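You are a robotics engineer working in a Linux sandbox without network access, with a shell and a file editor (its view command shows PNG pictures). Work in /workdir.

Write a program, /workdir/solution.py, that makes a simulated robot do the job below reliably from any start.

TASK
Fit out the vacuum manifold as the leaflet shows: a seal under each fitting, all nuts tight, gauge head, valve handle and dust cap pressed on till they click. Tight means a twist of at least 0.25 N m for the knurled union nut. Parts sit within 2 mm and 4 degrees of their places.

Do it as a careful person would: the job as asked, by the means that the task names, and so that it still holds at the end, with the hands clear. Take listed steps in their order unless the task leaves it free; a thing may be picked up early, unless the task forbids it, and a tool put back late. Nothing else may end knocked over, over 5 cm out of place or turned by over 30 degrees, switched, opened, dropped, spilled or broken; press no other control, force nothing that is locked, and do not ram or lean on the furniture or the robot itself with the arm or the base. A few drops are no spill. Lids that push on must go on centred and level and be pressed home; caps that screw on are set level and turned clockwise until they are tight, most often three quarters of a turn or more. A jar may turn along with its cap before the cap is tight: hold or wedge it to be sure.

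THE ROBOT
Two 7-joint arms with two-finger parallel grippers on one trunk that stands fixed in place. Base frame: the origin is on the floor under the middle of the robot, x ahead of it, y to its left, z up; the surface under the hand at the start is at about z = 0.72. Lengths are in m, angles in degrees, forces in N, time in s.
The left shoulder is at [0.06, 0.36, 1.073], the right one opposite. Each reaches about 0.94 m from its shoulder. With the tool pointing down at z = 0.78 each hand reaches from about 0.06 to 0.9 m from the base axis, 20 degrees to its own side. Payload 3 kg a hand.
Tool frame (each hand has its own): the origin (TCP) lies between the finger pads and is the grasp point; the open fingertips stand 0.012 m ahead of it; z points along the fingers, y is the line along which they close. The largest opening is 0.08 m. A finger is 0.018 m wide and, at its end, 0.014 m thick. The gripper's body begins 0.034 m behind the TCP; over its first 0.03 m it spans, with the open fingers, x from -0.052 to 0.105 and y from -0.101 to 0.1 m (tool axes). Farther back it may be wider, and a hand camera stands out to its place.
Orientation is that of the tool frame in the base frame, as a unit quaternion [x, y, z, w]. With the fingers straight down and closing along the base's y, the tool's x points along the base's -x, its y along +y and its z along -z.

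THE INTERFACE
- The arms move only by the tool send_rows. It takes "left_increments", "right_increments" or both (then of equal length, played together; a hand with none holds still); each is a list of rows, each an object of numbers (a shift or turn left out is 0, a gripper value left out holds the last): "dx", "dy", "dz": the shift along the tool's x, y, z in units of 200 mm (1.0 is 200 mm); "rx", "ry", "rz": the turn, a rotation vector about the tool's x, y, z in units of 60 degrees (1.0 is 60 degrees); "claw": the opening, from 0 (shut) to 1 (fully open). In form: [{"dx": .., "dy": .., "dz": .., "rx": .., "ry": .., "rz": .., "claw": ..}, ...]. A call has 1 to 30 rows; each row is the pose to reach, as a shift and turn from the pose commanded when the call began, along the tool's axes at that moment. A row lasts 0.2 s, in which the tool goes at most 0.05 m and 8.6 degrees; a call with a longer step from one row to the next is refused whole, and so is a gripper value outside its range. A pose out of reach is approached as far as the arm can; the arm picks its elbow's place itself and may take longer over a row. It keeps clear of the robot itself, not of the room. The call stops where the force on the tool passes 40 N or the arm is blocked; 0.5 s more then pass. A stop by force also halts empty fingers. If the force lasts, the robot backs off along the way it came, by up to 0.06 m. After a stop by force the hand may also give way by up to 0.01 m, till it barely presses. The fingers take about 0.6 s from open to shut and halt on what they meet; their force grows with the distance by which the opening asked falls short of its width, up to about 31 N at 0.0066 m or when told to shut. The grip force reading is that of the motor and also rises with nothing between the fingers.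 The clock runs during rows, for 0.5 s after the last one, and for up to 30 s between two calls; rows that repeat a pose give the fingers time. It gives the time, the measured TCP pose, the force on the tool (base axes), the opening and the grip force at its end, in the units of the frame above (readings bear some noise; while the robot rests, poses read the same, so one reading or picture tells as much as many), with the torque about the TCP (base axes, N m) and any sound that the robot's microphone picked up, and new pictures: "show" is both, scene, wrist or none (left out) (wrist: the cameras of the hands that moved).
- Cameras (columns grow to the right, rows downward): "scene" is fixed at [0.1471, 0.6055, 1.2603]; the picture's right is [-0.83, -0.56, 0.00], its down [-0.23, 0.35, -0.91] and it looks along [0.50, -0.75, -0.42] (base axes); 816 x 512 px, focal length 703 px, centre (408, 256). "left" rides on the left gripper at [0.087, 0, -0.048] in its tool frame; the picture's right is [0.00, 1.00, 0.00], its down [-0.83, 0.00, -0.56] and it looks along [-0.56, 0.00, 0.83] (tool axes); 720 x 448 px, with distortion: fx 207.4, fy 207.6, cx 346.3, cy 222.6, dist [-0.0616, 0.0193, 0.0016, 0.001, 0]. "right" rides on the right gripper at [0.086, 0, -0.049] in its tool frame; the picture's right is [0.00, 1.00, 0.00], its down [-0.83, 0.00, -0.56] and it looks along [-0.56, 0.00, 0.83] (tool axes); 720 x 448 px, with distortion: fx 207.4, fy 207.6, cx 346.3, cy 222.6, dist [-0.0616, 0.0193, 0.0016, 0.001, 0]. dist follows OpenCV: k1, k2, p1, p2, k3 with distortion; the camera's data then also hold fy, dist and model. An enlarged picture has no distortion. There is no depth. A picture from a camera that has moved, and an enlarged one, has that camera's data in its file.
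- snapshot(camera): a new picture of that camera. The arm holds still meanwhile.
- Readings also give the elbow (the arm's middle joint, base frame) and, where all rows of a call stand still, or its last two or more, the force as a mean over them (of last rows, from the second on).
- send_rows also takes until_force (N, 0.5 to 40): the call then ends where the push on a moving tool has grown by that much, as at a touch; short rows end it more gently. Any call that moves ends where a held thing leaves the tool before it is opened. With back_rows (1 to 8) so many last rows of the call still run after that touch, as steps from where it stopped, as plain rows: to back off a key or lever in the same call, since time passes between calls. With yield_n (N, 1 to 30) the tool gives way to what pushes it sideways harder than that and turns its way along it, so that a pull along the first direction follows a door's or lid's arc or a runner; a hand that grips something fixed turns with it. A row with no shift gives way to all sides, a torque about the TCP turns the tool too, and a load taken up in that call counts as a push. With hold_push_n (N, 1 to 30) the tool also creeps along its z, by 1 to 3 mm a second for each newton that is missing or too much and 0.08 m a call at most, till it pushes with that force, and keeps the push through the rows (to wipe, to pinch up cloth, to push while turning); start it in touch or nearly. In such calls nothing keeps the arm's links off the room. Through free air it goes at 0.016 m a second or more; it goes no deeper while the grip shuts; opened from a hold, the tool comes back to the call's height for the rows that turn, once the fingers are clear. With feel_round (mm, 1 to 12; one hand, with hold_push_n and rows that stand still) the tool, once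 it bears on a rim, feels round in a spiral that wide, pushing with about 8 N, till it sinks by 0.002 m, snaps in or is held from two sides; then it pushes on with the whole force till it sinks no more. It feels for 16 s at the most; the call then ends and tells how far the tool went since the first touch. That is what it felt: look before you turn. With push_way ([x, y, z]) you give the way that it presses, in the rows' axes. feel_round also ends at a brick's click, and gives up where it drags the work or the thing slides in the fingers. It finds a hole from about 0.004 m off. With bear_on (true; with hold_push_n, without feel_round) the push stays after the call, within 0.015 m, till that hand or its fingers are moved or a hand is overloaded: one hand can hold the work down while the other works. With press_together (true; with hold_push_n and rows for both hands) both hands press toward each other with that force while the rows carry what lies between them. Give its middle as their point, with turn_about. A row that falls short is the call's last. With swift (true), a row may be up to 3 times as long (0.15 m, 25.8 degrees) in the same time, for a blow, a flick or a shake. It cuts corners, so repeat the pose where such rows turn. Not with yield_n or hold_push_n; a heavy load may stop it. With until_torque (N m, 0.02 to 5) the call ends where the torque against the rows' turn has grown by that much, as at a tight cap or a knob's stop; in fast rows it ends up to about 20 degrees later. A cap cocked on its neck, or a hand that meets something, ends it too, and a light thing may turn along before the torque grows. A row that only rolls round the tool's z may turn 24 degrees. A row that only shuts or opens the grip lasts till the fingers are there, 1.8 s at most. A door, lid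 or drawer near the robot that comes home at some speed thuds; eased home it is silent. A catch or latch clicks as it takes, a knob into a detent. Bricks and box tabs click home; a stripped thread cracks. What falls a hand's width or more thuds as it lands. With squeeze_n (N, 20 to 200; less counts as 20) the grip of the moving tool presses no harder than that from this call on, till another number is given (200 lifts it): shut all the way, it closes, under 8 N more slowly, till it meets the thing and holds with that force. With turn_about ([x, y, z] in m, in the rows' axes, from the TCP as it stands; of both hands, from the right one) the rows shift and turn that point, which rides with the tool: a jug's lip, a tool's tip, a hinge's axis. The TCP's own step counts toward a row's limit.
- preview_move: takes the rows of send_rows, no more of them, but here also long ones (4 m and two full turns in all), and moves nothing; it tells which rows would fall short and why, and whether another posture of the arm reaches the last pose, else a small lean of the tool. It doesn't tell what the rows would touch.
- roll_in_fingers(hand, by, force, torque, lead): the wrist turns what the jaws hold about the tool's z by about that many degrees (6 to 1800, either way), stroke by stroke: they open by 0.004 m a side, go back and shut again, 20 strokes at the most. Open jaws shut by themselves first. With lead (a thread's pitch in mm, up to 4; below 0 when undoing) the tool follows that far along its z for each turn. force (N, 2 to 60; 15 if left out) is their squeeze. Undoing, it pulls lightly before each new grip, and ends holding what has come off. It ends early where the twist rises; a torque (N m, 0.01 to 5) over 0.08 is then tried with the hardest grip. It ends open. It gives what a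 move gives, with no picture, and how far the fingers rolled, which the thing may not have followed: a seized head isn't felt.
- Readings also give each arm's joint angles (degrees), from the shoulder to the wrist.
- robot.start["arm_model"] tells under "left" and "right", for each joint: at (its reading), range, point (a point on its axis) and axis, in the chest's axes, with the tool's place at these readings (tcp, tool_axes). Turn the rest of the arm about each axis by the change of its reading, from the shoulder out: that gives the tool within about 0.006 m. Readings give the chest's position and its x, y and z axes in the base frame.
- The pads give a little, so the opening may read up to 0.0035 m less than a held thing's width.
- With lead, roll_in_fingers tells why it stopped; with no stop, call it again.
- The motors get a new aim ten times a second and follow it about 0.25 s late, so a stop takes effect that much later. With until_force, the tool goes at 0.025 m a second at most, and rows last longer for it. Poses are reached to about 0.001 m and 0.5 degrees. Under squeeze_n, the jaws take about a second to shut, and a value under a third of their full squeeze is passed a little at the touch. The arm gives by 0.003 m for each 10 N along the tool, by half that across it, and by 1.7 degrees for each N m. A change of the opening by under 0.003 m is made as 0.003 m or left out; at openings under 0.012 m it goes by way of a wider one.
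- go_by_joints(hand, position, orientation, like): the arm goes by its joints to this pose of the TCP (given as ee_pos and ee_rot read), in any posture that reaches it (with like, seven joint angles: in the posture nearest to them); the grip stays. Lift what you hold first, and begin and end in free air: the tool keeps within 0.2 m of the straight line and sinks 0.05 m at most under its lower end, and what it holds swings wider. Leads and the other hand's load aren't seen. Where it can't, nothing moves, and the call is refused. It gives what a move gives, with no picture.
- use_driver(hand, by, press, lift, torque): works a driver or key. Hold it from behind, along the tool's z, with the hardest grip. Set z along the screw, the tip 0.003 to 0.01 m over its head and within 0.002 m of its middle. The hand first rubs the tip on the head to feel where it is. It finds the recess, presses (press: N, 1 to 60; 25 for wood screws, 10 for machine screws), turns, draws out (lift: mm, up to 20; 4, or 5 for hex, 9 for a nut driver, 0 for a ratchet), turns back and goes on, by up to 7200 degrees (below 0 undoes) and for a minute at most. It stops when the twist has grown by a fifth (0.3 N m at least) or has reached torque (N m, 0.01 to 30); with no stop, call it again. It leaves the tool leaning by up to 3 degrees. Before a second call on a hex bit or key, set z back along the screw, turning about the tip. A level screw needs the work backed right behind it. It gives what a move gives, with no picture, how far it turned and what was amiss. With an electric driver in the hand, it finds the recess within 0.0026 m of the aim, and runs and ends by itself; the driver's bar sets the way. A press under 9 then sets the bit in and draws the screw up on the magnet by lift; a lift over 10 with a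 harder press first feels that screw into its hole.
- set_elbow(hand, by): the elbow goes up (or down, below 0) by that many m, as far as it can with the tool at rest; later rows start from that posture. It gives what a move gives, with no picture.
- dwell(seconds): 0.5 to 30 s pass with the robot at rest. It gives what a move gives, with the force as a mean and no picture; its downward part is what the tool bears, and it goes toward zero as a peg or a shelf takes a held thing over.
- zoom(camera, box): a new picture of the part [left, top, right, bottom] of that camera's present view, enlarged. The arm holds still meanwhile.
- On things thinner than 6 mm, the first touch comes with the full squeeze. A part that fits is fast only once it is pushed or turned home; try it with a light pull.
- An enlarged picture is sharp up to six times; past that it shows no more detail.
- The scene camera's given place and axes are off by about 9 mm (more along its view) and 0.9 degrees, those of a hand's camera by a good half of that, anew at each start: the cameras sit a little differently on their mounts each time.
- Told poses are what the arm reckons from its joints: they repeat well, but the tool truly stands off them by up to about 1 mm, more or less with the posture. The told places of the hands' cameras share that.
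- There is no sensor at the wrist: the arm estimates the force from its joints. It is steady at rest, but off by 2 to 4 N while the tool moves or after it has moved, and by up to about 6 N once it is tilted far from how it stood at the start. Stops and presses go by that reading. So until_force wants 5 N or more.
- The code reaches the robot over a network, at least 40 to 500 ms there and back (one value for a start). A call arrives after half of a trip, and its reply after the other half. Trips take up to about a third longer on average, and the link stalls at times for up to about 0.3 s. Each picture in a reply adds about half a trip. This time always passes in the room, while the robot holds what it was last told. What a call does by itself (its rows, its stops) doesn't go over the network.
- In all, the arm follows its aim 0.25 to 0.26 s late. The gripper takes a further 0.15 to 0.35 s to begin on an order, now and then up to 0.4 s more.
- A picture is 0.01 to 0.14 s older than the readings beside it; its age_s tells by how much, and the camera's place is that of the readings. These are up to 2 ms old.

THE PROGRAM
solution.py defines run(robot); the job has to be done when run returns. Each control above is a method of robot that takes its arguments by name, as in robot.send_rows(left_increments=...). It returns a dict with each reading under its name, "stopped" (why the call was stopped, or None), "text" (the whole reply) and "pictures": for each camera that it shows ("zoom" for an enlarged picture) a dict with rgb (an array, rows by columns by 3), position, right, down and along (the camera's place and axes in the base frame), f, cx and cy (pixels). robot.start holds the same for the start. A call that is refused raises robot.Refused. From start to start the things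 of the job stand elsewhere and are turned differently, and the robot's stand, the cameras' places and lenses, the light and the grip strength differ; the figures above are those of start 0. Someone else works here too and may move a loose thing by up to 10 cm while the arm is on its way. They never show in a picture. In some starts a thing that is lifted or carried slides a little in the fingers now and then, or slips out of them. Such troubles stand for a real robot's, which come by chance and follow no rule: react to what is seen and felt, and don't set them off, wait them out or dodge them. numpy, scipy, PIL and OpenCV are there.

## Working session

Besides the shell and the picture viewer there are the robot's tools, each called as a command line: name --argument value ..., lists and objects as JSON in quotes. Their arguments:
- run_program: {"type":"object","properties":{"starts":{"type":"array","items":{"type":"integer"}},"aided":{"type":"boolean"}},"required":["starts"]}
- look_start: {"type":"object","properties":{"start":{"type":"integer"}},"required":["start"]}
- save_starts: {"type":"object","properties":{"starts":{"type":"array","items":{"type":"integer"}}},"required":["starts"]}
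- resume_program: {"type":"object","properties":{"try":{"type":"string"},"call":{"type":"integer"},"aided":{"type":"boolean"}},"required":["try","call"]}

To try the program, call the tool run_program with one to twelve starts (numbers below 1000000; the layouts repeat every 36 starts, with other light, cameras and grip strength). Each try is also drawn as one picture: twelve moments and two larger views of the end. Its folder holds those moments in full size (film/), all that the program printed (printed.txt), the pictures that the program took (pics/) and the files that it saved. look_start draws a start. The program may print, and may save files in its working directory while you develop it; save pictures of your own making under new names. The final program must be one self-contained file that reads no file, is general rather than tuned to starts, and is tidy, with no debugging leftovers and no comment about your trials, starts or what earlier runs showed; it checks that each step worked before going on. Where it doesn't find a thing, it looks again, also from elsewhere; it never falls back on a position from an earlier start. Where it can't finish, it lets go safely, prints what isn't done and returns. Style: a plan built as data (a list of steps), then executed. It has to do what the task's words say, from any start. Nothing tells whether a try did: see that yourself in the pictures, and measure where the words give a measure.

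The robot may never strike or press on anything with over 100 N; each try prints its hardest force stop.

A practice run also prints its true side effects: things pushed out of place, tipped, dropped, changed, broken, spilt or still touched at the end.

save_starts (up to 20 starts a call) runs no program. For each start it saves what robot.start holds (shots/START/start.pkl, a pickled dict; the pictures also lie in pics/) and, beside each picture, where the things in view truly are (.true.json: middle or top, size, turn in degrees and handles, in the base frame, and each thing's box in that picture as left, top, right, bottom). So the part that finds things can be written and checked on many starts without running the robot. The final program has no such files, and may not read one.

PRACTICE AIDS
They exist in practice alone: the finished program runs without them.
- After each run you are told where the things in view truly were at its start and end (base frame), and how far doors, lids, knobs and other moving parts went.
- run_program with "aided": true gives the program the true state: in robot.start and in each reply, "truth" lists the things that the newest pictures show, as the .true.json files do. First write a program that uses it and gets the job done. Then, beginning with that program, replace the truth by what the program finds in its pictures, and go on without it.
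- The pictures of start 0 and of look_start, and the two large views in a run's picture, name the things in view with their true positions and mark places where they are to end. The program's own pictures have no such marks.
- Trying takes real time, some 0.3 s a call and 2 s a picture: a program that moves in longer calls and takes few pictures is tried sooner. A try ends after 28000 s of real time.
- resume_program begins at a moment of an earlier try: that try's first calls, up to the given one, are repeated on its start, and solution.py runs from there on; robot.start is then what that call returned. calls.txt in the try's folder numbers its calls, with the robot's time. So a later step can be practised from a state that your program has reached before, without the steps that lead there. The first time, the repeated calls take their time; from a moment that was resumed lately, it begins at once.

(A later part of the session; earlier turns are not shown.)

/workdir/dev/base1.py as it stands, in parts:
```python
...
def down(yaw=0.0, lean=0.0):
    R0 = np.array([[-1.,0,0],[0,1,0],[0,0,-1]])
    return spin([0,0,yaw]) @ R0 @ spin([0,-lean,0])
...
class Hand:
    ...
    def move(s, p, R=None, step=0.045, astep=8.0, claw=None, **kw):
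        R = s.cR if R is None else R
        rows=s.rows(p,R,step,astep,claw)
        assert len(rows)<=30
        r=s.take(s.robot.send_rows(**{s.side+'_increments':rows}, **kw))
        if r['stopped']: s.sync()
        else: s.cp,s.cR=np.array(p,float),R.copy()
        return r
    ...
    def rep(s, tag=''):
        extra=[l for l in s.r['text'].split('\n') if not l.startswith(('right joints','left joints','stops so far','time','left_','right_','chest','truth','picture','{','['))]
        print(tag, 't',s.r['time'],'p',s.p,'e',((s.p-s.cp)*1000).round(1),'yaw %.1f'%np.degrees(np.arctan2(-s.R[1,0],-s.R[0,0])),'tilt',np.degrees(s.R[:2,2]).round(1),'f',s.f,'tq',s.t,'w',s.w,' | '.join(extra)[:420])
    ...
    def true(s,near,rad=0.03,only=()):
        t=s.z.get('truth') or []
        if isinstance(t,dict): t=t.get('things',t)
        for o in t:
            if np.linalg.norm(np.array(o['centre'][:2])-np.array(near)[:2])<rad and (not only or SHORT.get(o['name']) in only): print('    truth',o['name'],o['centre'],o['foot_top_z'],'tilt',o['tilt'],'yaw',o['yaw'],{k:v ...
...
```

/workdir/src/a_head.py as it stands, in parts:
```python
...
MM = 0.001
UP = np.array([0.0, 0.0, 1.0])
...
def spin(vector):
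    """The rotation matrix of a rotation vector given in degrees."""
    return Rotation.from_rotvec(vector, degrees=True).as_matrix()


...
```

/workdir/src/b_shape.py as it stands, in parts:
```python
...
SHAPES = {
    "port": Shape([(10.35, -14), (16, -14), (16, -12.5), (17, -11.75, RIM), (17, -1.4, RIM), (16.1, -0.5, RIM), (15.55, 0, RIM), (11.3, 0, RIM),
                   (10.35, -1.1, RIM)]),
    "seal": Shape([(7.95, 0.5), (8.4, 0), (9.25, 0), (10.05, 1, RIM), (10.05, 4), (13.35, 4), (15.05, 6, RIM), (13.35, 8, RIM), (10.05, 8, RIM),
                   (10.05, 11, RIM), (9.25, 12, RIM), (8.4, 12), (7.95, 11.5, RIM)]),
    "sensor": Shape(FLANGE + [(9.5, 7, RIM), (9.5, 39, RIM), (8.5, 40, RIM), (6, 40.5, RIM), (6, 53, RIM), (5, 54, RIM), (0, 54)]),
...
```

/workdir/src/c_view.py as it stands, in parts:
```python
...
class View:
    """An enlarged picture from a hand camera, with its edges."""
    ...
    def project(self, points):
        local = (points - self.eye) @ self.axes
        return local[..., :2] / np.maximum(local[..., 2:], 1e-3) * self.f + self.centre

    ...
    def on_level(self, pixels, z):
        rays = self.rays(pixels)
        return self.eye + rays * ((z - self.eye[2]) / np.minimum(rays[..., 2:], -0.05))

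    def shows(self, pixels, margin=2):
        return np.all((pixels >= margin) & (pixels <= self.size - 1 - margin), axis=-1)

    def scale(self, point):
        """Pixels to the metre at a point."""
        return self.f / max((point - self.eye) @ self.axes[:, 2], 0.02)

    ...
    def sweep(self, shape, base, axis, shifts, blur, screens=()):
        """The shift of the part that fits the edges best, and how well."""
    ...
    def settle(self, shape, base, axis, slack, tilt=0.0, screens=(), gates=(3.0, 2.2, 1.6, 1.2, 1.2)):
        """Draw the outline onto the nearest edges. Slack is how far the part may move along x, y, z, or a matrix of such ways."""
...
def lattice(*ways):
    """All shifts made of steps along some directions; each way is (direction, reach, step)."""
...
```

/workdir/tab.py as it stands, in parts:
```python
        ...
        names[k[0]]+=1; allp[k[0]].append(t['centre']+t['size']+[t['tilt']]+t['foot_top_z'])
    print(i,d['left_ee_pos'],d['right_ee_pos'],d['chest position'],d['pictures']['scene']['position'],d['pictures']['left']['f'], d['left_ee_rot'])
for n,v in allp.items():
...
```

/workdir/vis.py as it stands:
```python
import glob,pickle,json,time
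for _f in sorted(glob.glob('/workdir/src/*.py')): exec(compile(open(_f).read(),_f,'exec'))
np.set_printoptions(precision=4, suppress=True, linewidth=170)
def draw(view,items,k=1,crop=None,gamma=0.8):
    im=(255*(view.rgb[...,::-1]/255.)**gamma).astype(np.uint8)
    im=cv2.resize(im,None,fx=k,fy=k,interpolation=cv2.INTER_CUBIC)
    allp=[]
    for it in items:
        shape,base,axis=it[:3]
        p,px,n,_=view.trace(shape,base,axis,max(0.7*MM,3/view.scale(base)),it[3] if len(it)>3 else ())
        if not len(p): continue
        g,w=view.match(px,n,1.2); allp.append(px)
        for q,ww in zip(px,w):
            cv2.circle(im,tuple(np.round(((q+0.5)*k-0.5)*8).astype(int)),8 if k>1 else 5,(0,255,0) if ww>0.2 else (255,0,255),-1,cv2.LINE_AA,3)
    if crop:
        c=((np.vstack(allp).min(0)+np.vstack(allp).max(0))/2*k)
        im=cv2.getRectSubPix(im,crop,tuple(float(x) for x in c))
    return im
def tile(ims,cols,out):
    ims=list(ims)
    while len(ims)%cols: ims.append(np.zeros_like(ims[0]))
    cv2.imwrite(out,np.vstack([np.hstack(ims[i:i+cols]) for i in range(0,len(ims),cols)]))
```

View /workdir/v/a.png

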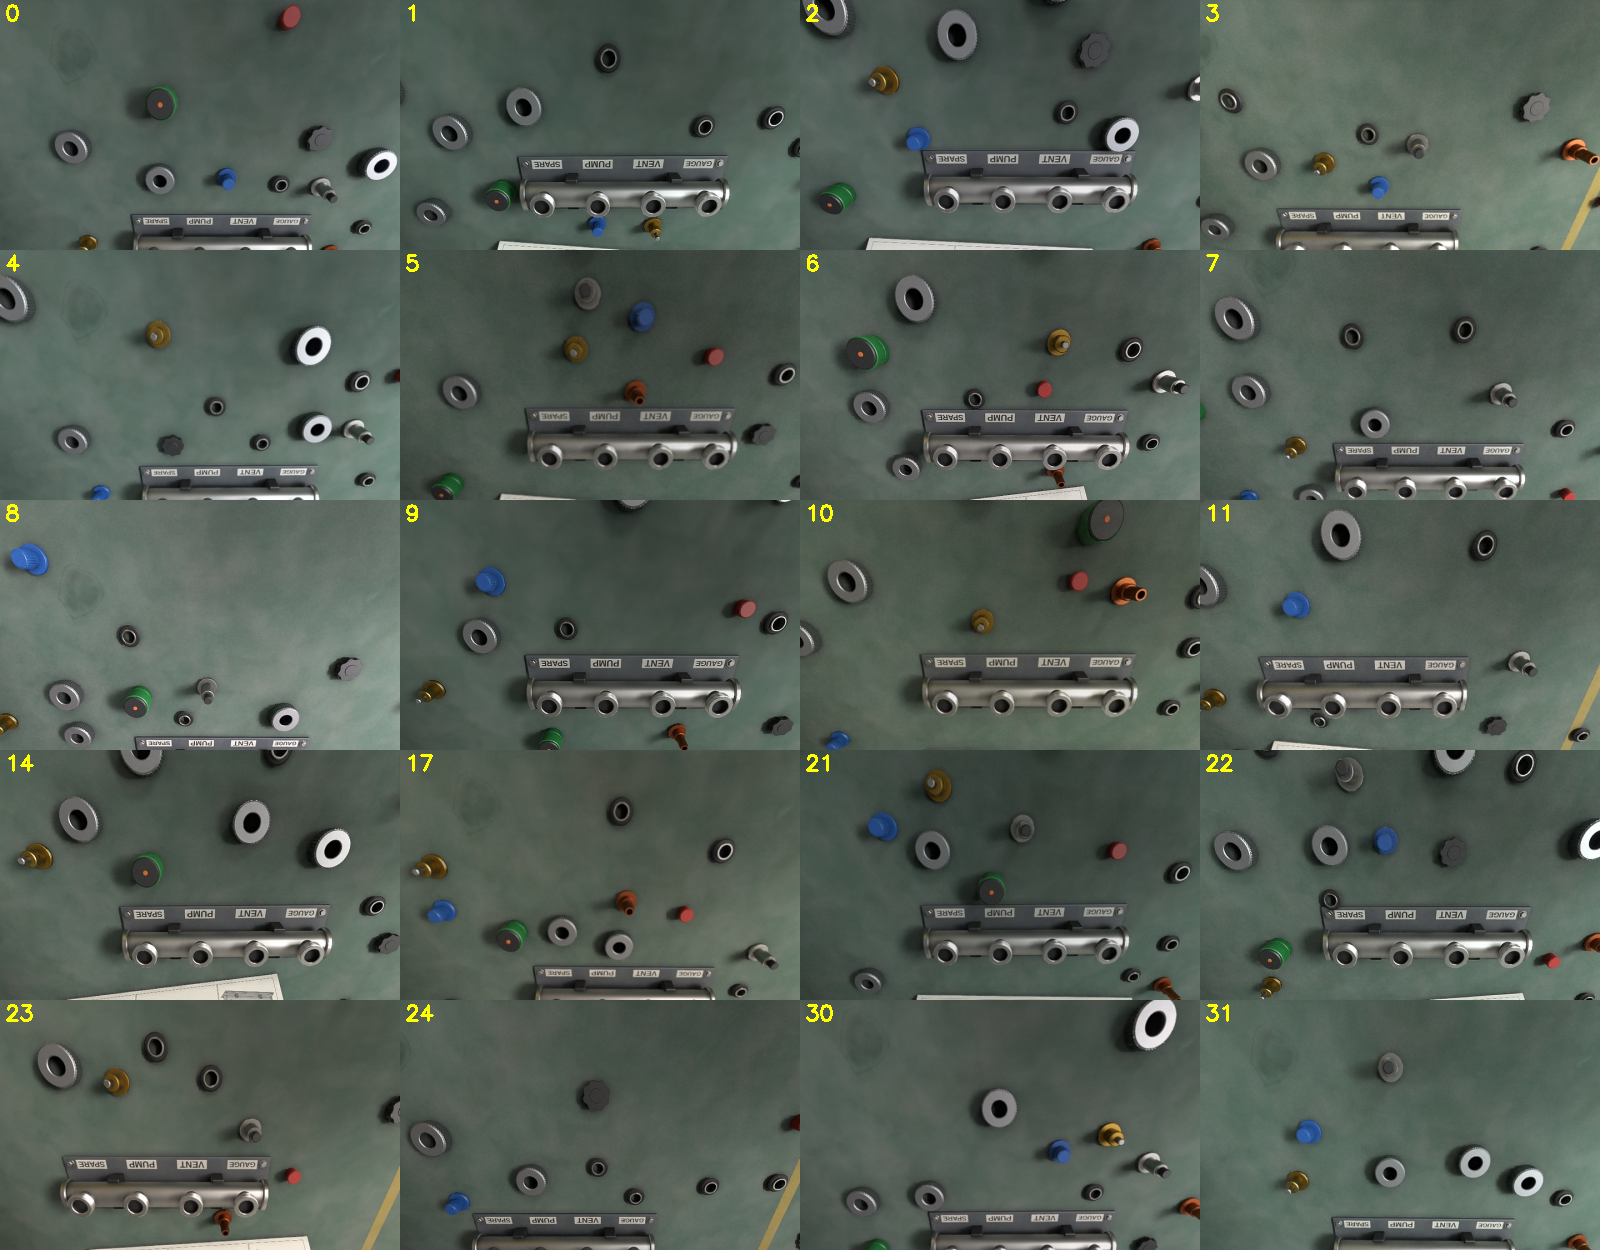

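```bash
cd /workdir && cat > t5.py <<'E'
from vis import *
from truth import truth
import sys
CELL=0.048
def cells(view,z,size=CELL,least=25):
    p=view.on_level(view.edges,z)[:,:2]
    keys,inv=np.unique(np.floor(p/size).astype(int),axis=0,return_inverse=True)
    w=np.bincount(inv.ravel(),view.weights)
    return (keys[w>least]+0.5)*size
def scan(view,shape,z,spots):
    out=[]
    for c in spots:
        b=np.array([*c,z]); px=1/view.scale(b)
        if not view.shows(view.project(b),-5): continue
        b2,s=view.sweep(shape,b,UP,lattice(([1,0,0],CELL/2+2*MM,2.6*px),([0,1,0],CELL/2+2*MM,2.6*px)),2.0)
        out.append((s,b2))
    return sorted(out,key=lambda t:-t[0])
fs=sorted(glob.glob('runs/00[68]_start*/survey.pkl'),key=lambda f:int(f.split('start')[1].split('/')[0]))
for f in fs:
    i=int(f.split('start')[1].split('/')[0]); D=pickle.load(open(f,'rb'))
    t=time.time(); v=View(D[6][1]); sp=cells(v,0.796); c=scan(v,SHAPES['port'],0.796,sp)
    res=[]
    for s,b in c[:14]:
        b,a,s2,sh=v.settle(SHAPES['port'],b,UP,[3*MM,3*MM,0.1*MM])
        if all(np.linalg.norm(b-r[1])>0.02 for r in res): res.append((s2*min(1,sh*1.2),b))
    res.sort(key=lambda t:-t[0]); P=np.array(sorted([r[1] for r in res[:4]],key=lambda p:p[1]))
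    lf=[t for c in ('scene','left','right') for t in json.load(open(f'shots/{i}/pics/000_{c}.true.json'))['things'] if t['name']=='manifold leaflet']
    print(i,len(sp),'%.1fs'%(time.time()-t),np.round([r[0] for r in res[:6]],2),P[0,:2].round(3),P[3,:2].round(3),'reach',np.hypot(P[3,0]-.06,P[3,1]+.36).round(3),(lf[0]['centre'][:2],lf[0]['yaw']) if lf else '')
E
python3 t5.py
```

```text
0 58 1.3s [0.47 0.45 0.45 0.42 0.25 0.17] [ 0.777 -0.269] [ 0.777 -0.039] reach 0.786 
1 59 1.2s [0.54 0.5  0.47 0.44 0.32] [ 0.674 -0.274] [ 0.674 -0.041] reach 0.692 
2 64 1.3s [0.47 0.45 0.45 0.45 0.26 0.12] [ 0.665 -0.265] [ 0.665 -0.031] reach 0.689 
3 53 1.2s [0.43 0.39 0.38 0.38 0.19 0.18] [ 0.768 -0.361] [ 0.769 -0.129] reach 0.746 
4 55 1.2s [0.45 0.43 0.4  0.38 0.32 0.24] [ 0.861 -0.398] [ 0.781 -0.106] reach 0.764 
5 54 1.1s [0.46 0.34 0.32 0.25 0.21 0.18] [ 0.678 -0.262] [ 0.678 -0.027] reach 0.702 
6 54 1.2s [0.41 0.4  0.35 0.34 0.27 0.21] [ 0.682 -0.269] [ 0.682 -0.039] reach 0.7 
7 52 1.1s [0.44 0.44 0.38 0.37 0.21 0.19] [ 0.738 -0.261] [ 0.737 -0.03 ] reach 0.753 
8 50 1.1s [0.55 0.48 0.46 0.44 0.38 0.26] [ 0.822 -0.266] [ 0.823 -0.029] reach 0.832 
9 55 1.2s [0.5  0.48 0.46 0.43 0.33 0.22] [ 0.672 -0.264] [ 0.671 -0.026] reach 0.697 
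10 54 1.1s [0.37 0.36 0.36 0.34 0.24 0.2 ] [ 0.669 -0.271] [ 0.668 -0.031] reach 0.691 
11 57 1.3s [0.49 0.46 0.44 0.39 0.22 0.2 ] [ 0.674 -0.364] [ 0.674 -0.13 ] reach 0.656 
14 60 1.4s [0.53 0.49 0.47 0.43 0.21 0.19] [ 0.676 -0.269] [ 0.675 -0.035] reach 0.696 
17 56 1.3s [0.46 0.44 0.41 0.4  0.33 0.28] [ 0.781 -0.263] [ 0.783 -0.03 ] reach 0.794 
21 56 1.3s [0.36 0.32 0.29 0.28 0.22 0.17] [ 0.676 -0.269] [ 0.674 -0.041] reach 0.692 
22 54 1.4s [0.48 0.48 0.46 0.46 0.32 0.19] [ 0.675 -0.269] [ 0.674 -0.035] reach 0.695 ([0.902, -0.158], -85.0)
23 59 1.4s [0.45 0.38 0.36 0.34 0.25 0.23] [ 0.676 -0.358] [ 0.676 -0.127] reach 0.659 
24 55 1.1s [0.52 0.48 0.47 0.46 0.21 0.18] [ 0.777 -0.371] [ 0.776 -0.135] reach 0.75 
30 58 1.1s [0.47 0.44 0.42 0.42 0.3  0.16] [ 0.768 -0.272] [ 0.768 -0.034] reach 0.779 
31 50 0.9s [0.53 0.45 0.43 0.42 0.33 0.21] [ 0.781 -0.268] [ 0.783 -0.032] reach 0.794 
34 56 1.0s [0.55 0.51 0.44 0.44 0.34 0.22] [ 0.826 -0.265] [ 0.828 -0.029] reach 0.836 
```

```bash
cd /workdir && cat > dev/e11.py <<'E'
def run(robot):
    R=Hand(robot,'right'); L=Hand(robot,'left'); out=[]
    L.move([0.55,0.22,1.10],down(-90,56))
    for yaw,lean,claw in ((-90,0,1),(0,0,1),(0,0,0),(90,0,0.5),(180,0,0.5),(180,-35,0.5)):
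        R.move([0.60,-0.12,0.93],down(yaw,lean),claw=claw); R.rep(str(yaw))
        r=robot.zoom(camera='left',box=[186,130,506,330]); out.append((r['pictures']['zoom'],{k:v for k,v in r.items() if k not in('pictures','text')}))
    pickle.dump(out,open('hand.pkl','wb'))
    for yaw,lean in ((180,-35),(180,-20),(150,-30),(210,-30),(0,20)):
      for z in (0.735,0.82):
        lo,hi=0.7,1.0
        for k in range(7):
            m=(lo+hi)/2
            rows=R.rows([0.06+m*0.95,-0.36+m*0.3122,z],down(yaw,lean),0.1,20)
            t=robot.preview_move(right_increments=rows)
            if 'every row is in reach' in t['text']: lo=m
            else: hi=m; last=t['text']
        print(yaw,lean,z,round(lo,4))
    print(last[:900])
E
cat src/*.py dev/base1.py dev/e11.py > solution.py
```

```text
(no output)
```

run_program --starts '[0]' --aided true

```text
start 0: the program ran to its end; ended at 37 s after 83 calls; force stops 0; side effects: none; picture: runs/016_start0/film.png
truly, at the start (base frame, m): centring seal middle [0.75, 0.109, 0.726], turned -126.0 degrees; sensor tube middle [0.672, 0.01, 0.747], turned -148.0 degrees; centring seal middle [0.754, 0.24, 0.726], turned -31.0 degrees; brass vent valve middle [0.786, -0.401, 0.744], turned -115.0 degrees; centring seal middle [0.842, 0.157, 0.726], turned -38.0 degrees; copper hose barb middle [0.808, 0.065, 0.747], turned -21.0 degrees; centring seal middle [0.667, -0.057, 0.726], turned 20.0 degrees; blue blanking stub middle [0.657, -0.145, 0.737], turned -22.0 degrees; knurled union nut middle [0.631, 0.084, 0.731], turned 172.0 degrees; knurled union nut middle [0.607, -0.375, 0.731], turned 98.0 degrees; knurled union nut middle [0.891, -0.489, 0.731], turned -152.0 degrees; knurled union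 nut middle [0.656, -0.251, 0.731], turned 33.0 degrees; green gauge head middle [0.548, -0.238, 0.742], turned 153.0 degrees; black valve handle middle [0.596, -0.014, 0.727], turned -157.0 degrees; red dust cap middle [0.462, -0.085, 0.73], turned 134.0 degrees; black grooved roller middle [0.655, 0.302, 0.74], turned -90.0 degrees
truly, at the end (base frame, m): centring seal middle [0.75, 0.109, 0.726], turned -126.0 degrees; sensor tube middle [0.672, 0.01, 0.747], turned -148.0 degrees; centring seal middle [0.754, 0.24, 0.726], turned -31.0 degrees; brass vent valve middle [0.786, -0.401, 0.744], turned -115.0 degrees; centring seal middle [0.842, 0.157, 0.726], turned -38.0 degrees; copper hose barb middle [0.808, 0.065, 0.747], turned -21.0 degrees; centring seal middle [0.667, -0.057, 0.726], turned 20.0 degrees; blue blanking stub middle [0.657, -0.145, 0.737], turned -22.0 degrees; knurled union nut middle [0.631, 0.084, 0.731], turned 172.0 degrees; knurled union nut middle [0.607, -0.375, 0.731], turned 98.0 degrees; knurled union nut middle [0.891, -0.489, 0.731], turned -152.0 degrees; knurled union nut middle [0.656, -0.251, 0.731], turned 33.0 degrees; green gauge head middle [0.548, -0.238, 0.742], turned 153.0 degrees; black valve handle middle [0.596, -0.014, 0.727], turned -157.0 degrees; red dust cap middle [0.462, -0.085, 0.73], turned 134.0 degrees; black grooved roller middle [0.655, 0.302, 0.74], turned -90.0 degrees
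-90 t 6.5 p [ 0.6001 -0.1204  0.9293] e [ 0.1 -0.4 -0.7] yaw -90.2 tilt [-0.1 -0.2] f [-0.4  0.3  1.7] tq [-0.04 -0.28  0.05] w 0.0799 
0 t 10.0 p [ 0.6    -0.1199  0.9298] e [ 0.   0.1 -0.2] yaw 0.3 tilt [ 0.1 -0.2] f [-0.2 -0.1  1.2] tq [ 0.13 -0.07 -0.19] w 0.0799 
0 t 12.1 p [ 0.5999 -0.1199  0.9298] e [-0.1  0.1 -0.2] yaw 0.2 tilt [ 0.1 -0.2] f [0.2 0.4 1.1] tq [ 0.09 -0.05 -0.19] w 0.0 
90 t 15.6 p [ 0.5997 -0.1202  0.93  ] e [-0.3 -0.2  0. ] yaw 90.3 tilt [ 0.2 -0.2] f [-0.1  1.3  0.4] tq [-0.02 -0.06 -0.05] w 0.0399 
180 t 19.1 p [ 0.6001 -0.1202  0.9294] e [ 0.1 -0.2 -0.6] yaw -179.8 tilt [-0.2 -0. ] f [-0.8 -0.9  1.8] tq [ 0.13 -0.21  0.01] w 0.0399 
180 t 21.2 p [ 0.6003 -0.1203  0.9294] e [ 0.3 -0.3 -0.6] yaw -179.8 tilt [32.9 -0.1] f [0.4 0.3 1.7] tq [0.03 0.06 0.09] w 0.0399 
180 -35 0.735 0.8734
180 -35 0.82 0.8945
180 -20 0.735 0.85
180 -20 0.82 0.8664
150 -30 0.735 0.8477
150 -30 0.82 0.8641
210 -30 0.735 0.8711
210 -30 0.82 0.8898
0 20 0.735 0.85
0 20 0.82 0.8664
right hand would fall short: row 9 (row 9: the arm is stretched; short by 0.005 m and 3.0 degrees; no clear posture reaches the last pose from here)
```

```bash
cd /workdir && cat > t6.py <<'E'
from vis import *
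D=pickle.load(open('runs/016_start0/hand.pkl','rb'))
M=np.r_[3.45*MM,7.4*MM,7.13*MM,0.33,0.35,0.18]
ims=[]
for k,pl in ((0,1),(1,0),(4,0),(5,0)):
    z,r=D[k]; v=View(z,M); p=np.array(r['right_ee_pos']); R=Rotation.from_quat(r['right_ee_rot']).as_matrix()
    # rectify onto the tool plane, 2.2 px/mm
    s=2.2; a=(np.arange(800)-400)/s*MM; b=(np.arange(660)-620)/s*MM
    A,B=np.meshgrid(a,b); P=p+A[...,None]*R[:,pl]+B[...,None]*R[:,2]
    im=cv2.remap(v.rgb[...,::-1],v.project(P).astype(np.float32),None,cv2.INTER_CUBIC)
    for t in range(-180,181,20):
        x=int(400+t*s); cv2.line(im,(x,0),(x,660),(0,255,255) if t==0 else (255,120,0),1); cv2.putText(im,str(t),(x-14,655),0,0.4,(0,0,255),1)
    for t in range(-280,20,20):
        y=int(620+t*s); cv2.line(im,(0,y),(800,y),(0,255,255) if t==0 else (255,120,0),1); cv2.putText(im,str(t),(2,y-2),0,0.4,(0,0,255),1)
    im0=cv2.remap(v.rgb[...,::-1],v.project(P).astype(np.float32),None,cv2.INTER_CUBIC)
    ims.append(cv2.addWeighted(im,0.45,im0,0.55,0)); print((v.eye-p)@R)
tile(ims,2,'v/a.png')
E
python3 t6.py
```

```text
Traceback (most recent call last):
  File "/workdir/t6.py", line 6, in <module>
    z,r=D[k]; v=View(z,M); p=np.array(r['right_ee_pos']); R=Rotation.from_quat(r['right_ee_rot']).as_matrix()
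                                      ~^^^^^^^^^^^^^^^^
KeyError: 'right_ee_pos'
```

View /workdir/v/a.png

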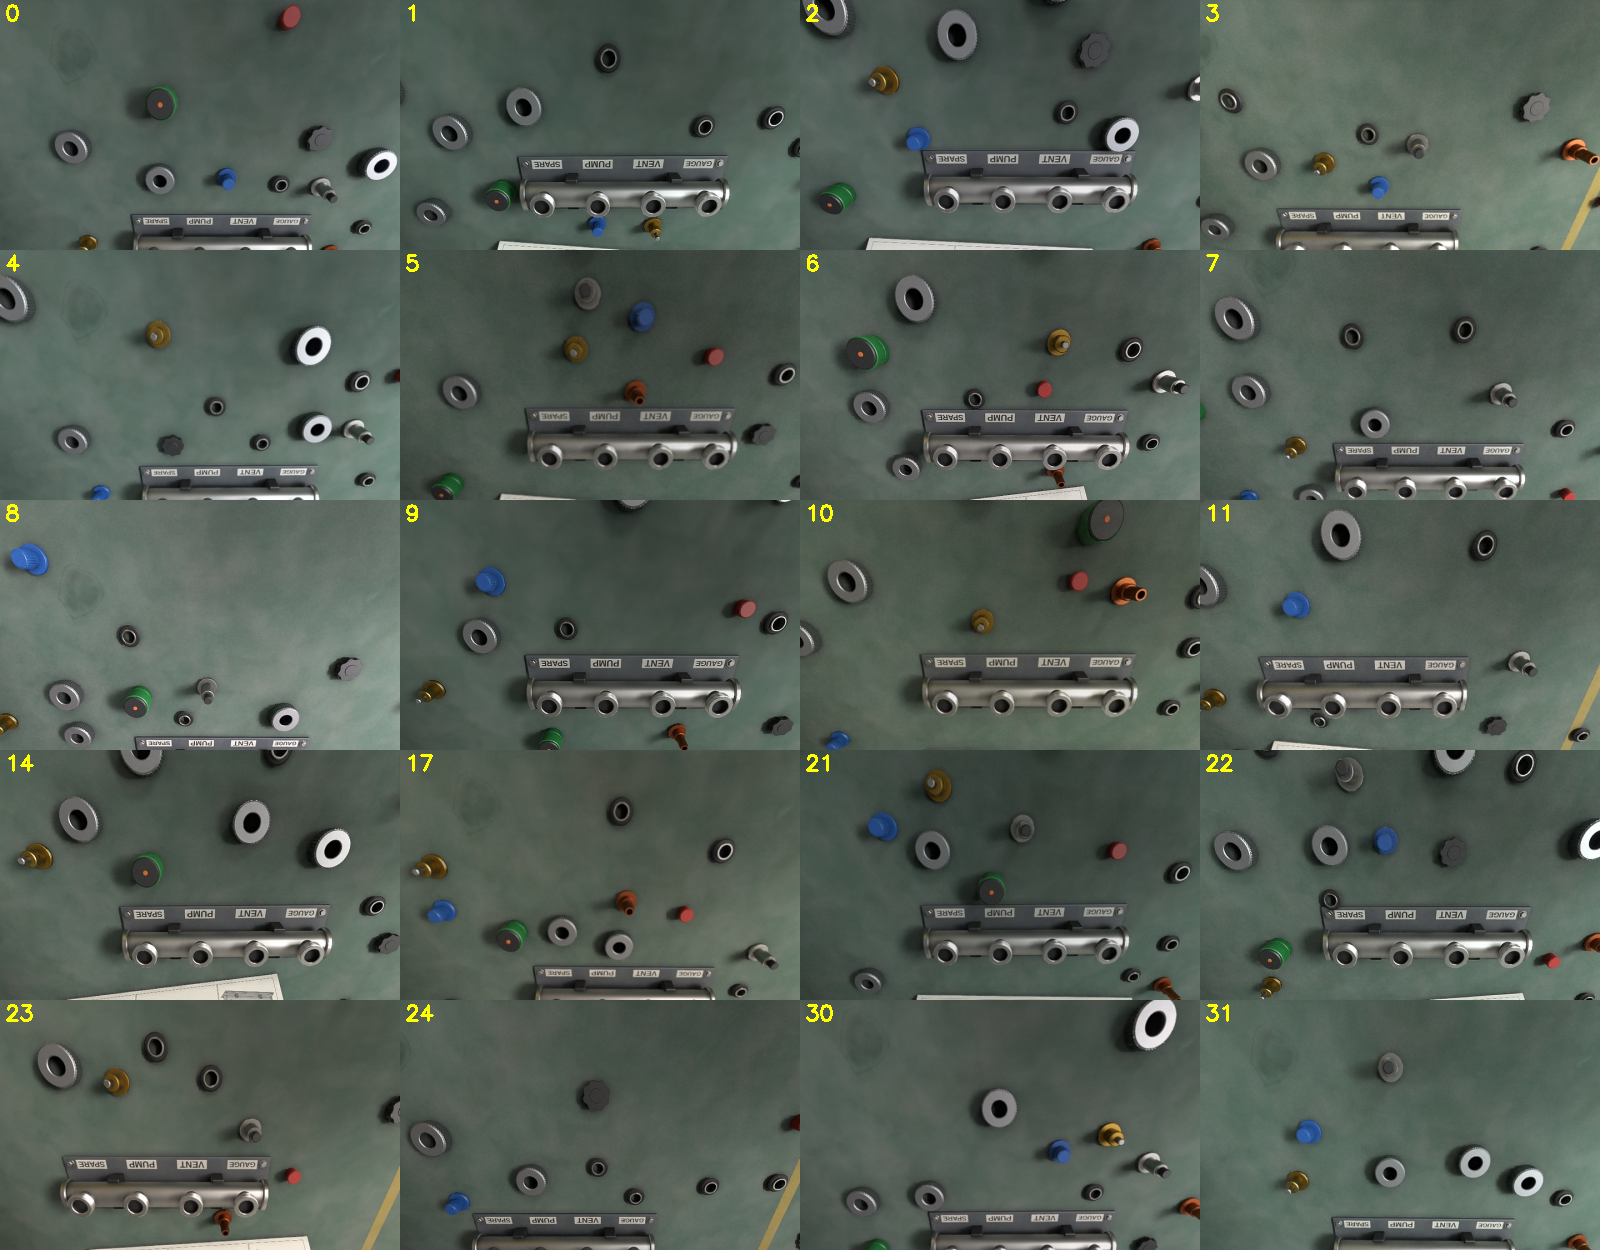

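```bash
cd /workdir && python3 - <<'E'
s=open('t6.py').read()
s=s.replace("p=np.array(r['right_ee_pos']); R=Rotation.from_quat(r['right_ee_rot']).as_matrix()","p=np.array([0.6,-0.12,0.9295]); yaw,lean=((-90,0),(0,0),(0,0),(90,0),(180,0),(180,-35))[k]; R=spin([0,0,yaw])@np.diag([-1.,1,-1])@spin([0,-lean,0])")
open('t6.py','w').write(s)
E
rm v/a.png; python3 t6.py && python3 -c "
import pickle;print(pickle.load(open('/workdir/runs/016_start0/hand.pkl','rb'))[0][1].keys())"
```

```text
[ 0.4213 -0.0474 -0.1323]
[ 0.0474  0.4212 -0.1322]
[-0.0474 -0.4214 -0.1322]
[ 0.0371 -0.4212 -0.1356]
dict_keys(['stopped', '2.16 times; it has an f, cx and cy of its own', 'truth'])
```

View /workdir/v/a.png

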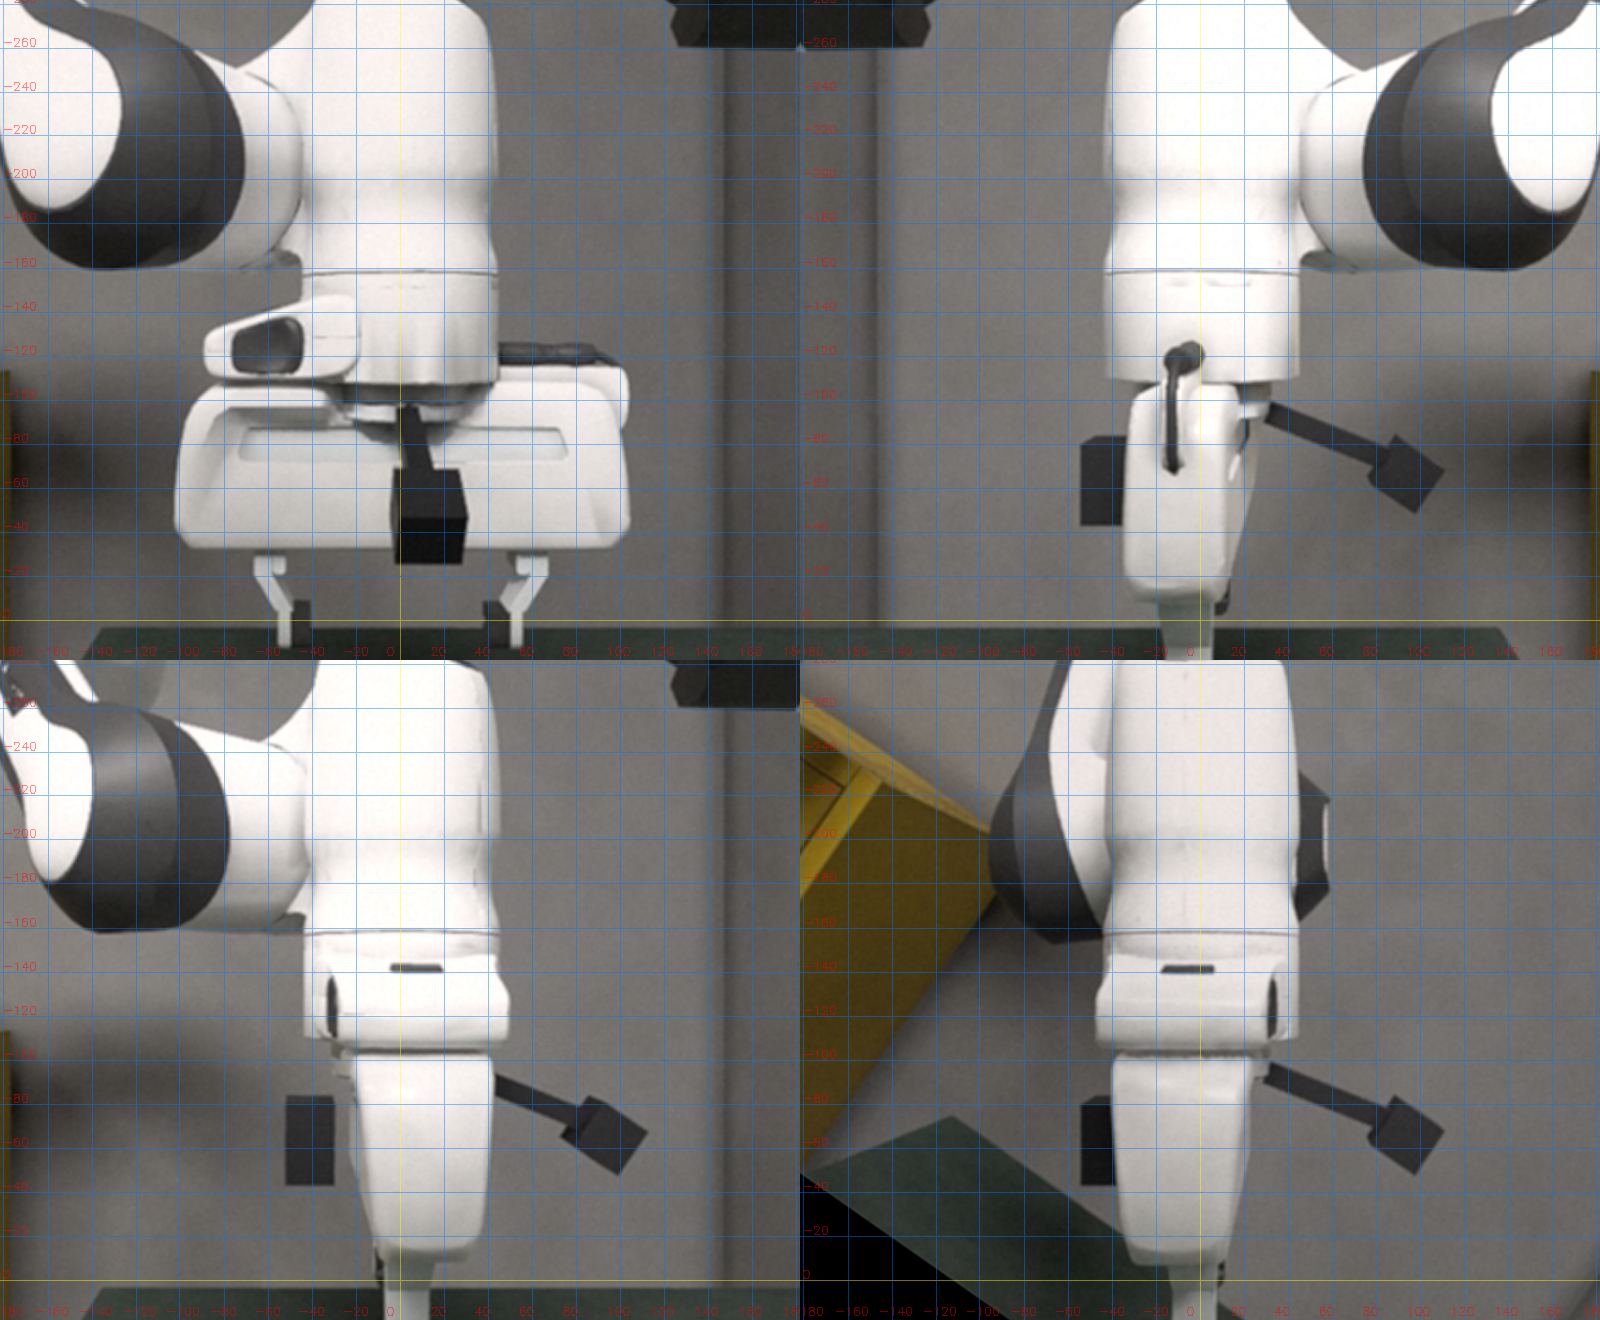

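```bash
cd /workdir && cat > t7.py <<'E'
from vis import *
import sys
ims=[]
for i in map(int,sys.argv[1:]):
    D=pickle.load(open(glob.glob(f'runs/00[68]_start{i}/survey.pkl')[0],'rb'))
    s=1.8*MM; ys=np.arange(0.55,-0.88,-s); xs=np.arange(1.10,0.22,-s); Y,X=np.meshgrid(ys,xs); P=np.dstack([X,Y,np.full_like(X,0.72)])
    best=np.full(X.shape,9.); im=np.zeros(X.shape+(3,),np.uint8)
    for side,z,r in D:
        v=View(z); px=v.project(P); d=np.hypot(X-v.eye[0]-0.08,Y-v.eye[1]); ok=v.shows(px)&(d<best); best[ok]=d[ok]
        im[ok]=cv2.remap(v.rgb[...,::-1],px.astype(np.float32),None,cv2.INTER_LINEAR)[ok]
    for y in np.arange(-0.8,0.55,0.2): cv2.putText(im,'%.1f'%y,(int((0.55-y)/s)-10,im.shape[0]-4),0,0.45,(0,255,255),1)
    for x in np.arange(0.3,1.1,0.2): cv2.putText(im,'%.1f'%x,(2,int((1.1-x)/s)+4),0,0.45,(0,255,255),1)
    cv2.putText(im,str(i),(40,20),0,0.7,(0,255,255),2); ims.append(im)
tile(ims,2,'v/a.png')
E
python3 t7.py 8 11 21 34 3 30
```

```text
(no output)
```

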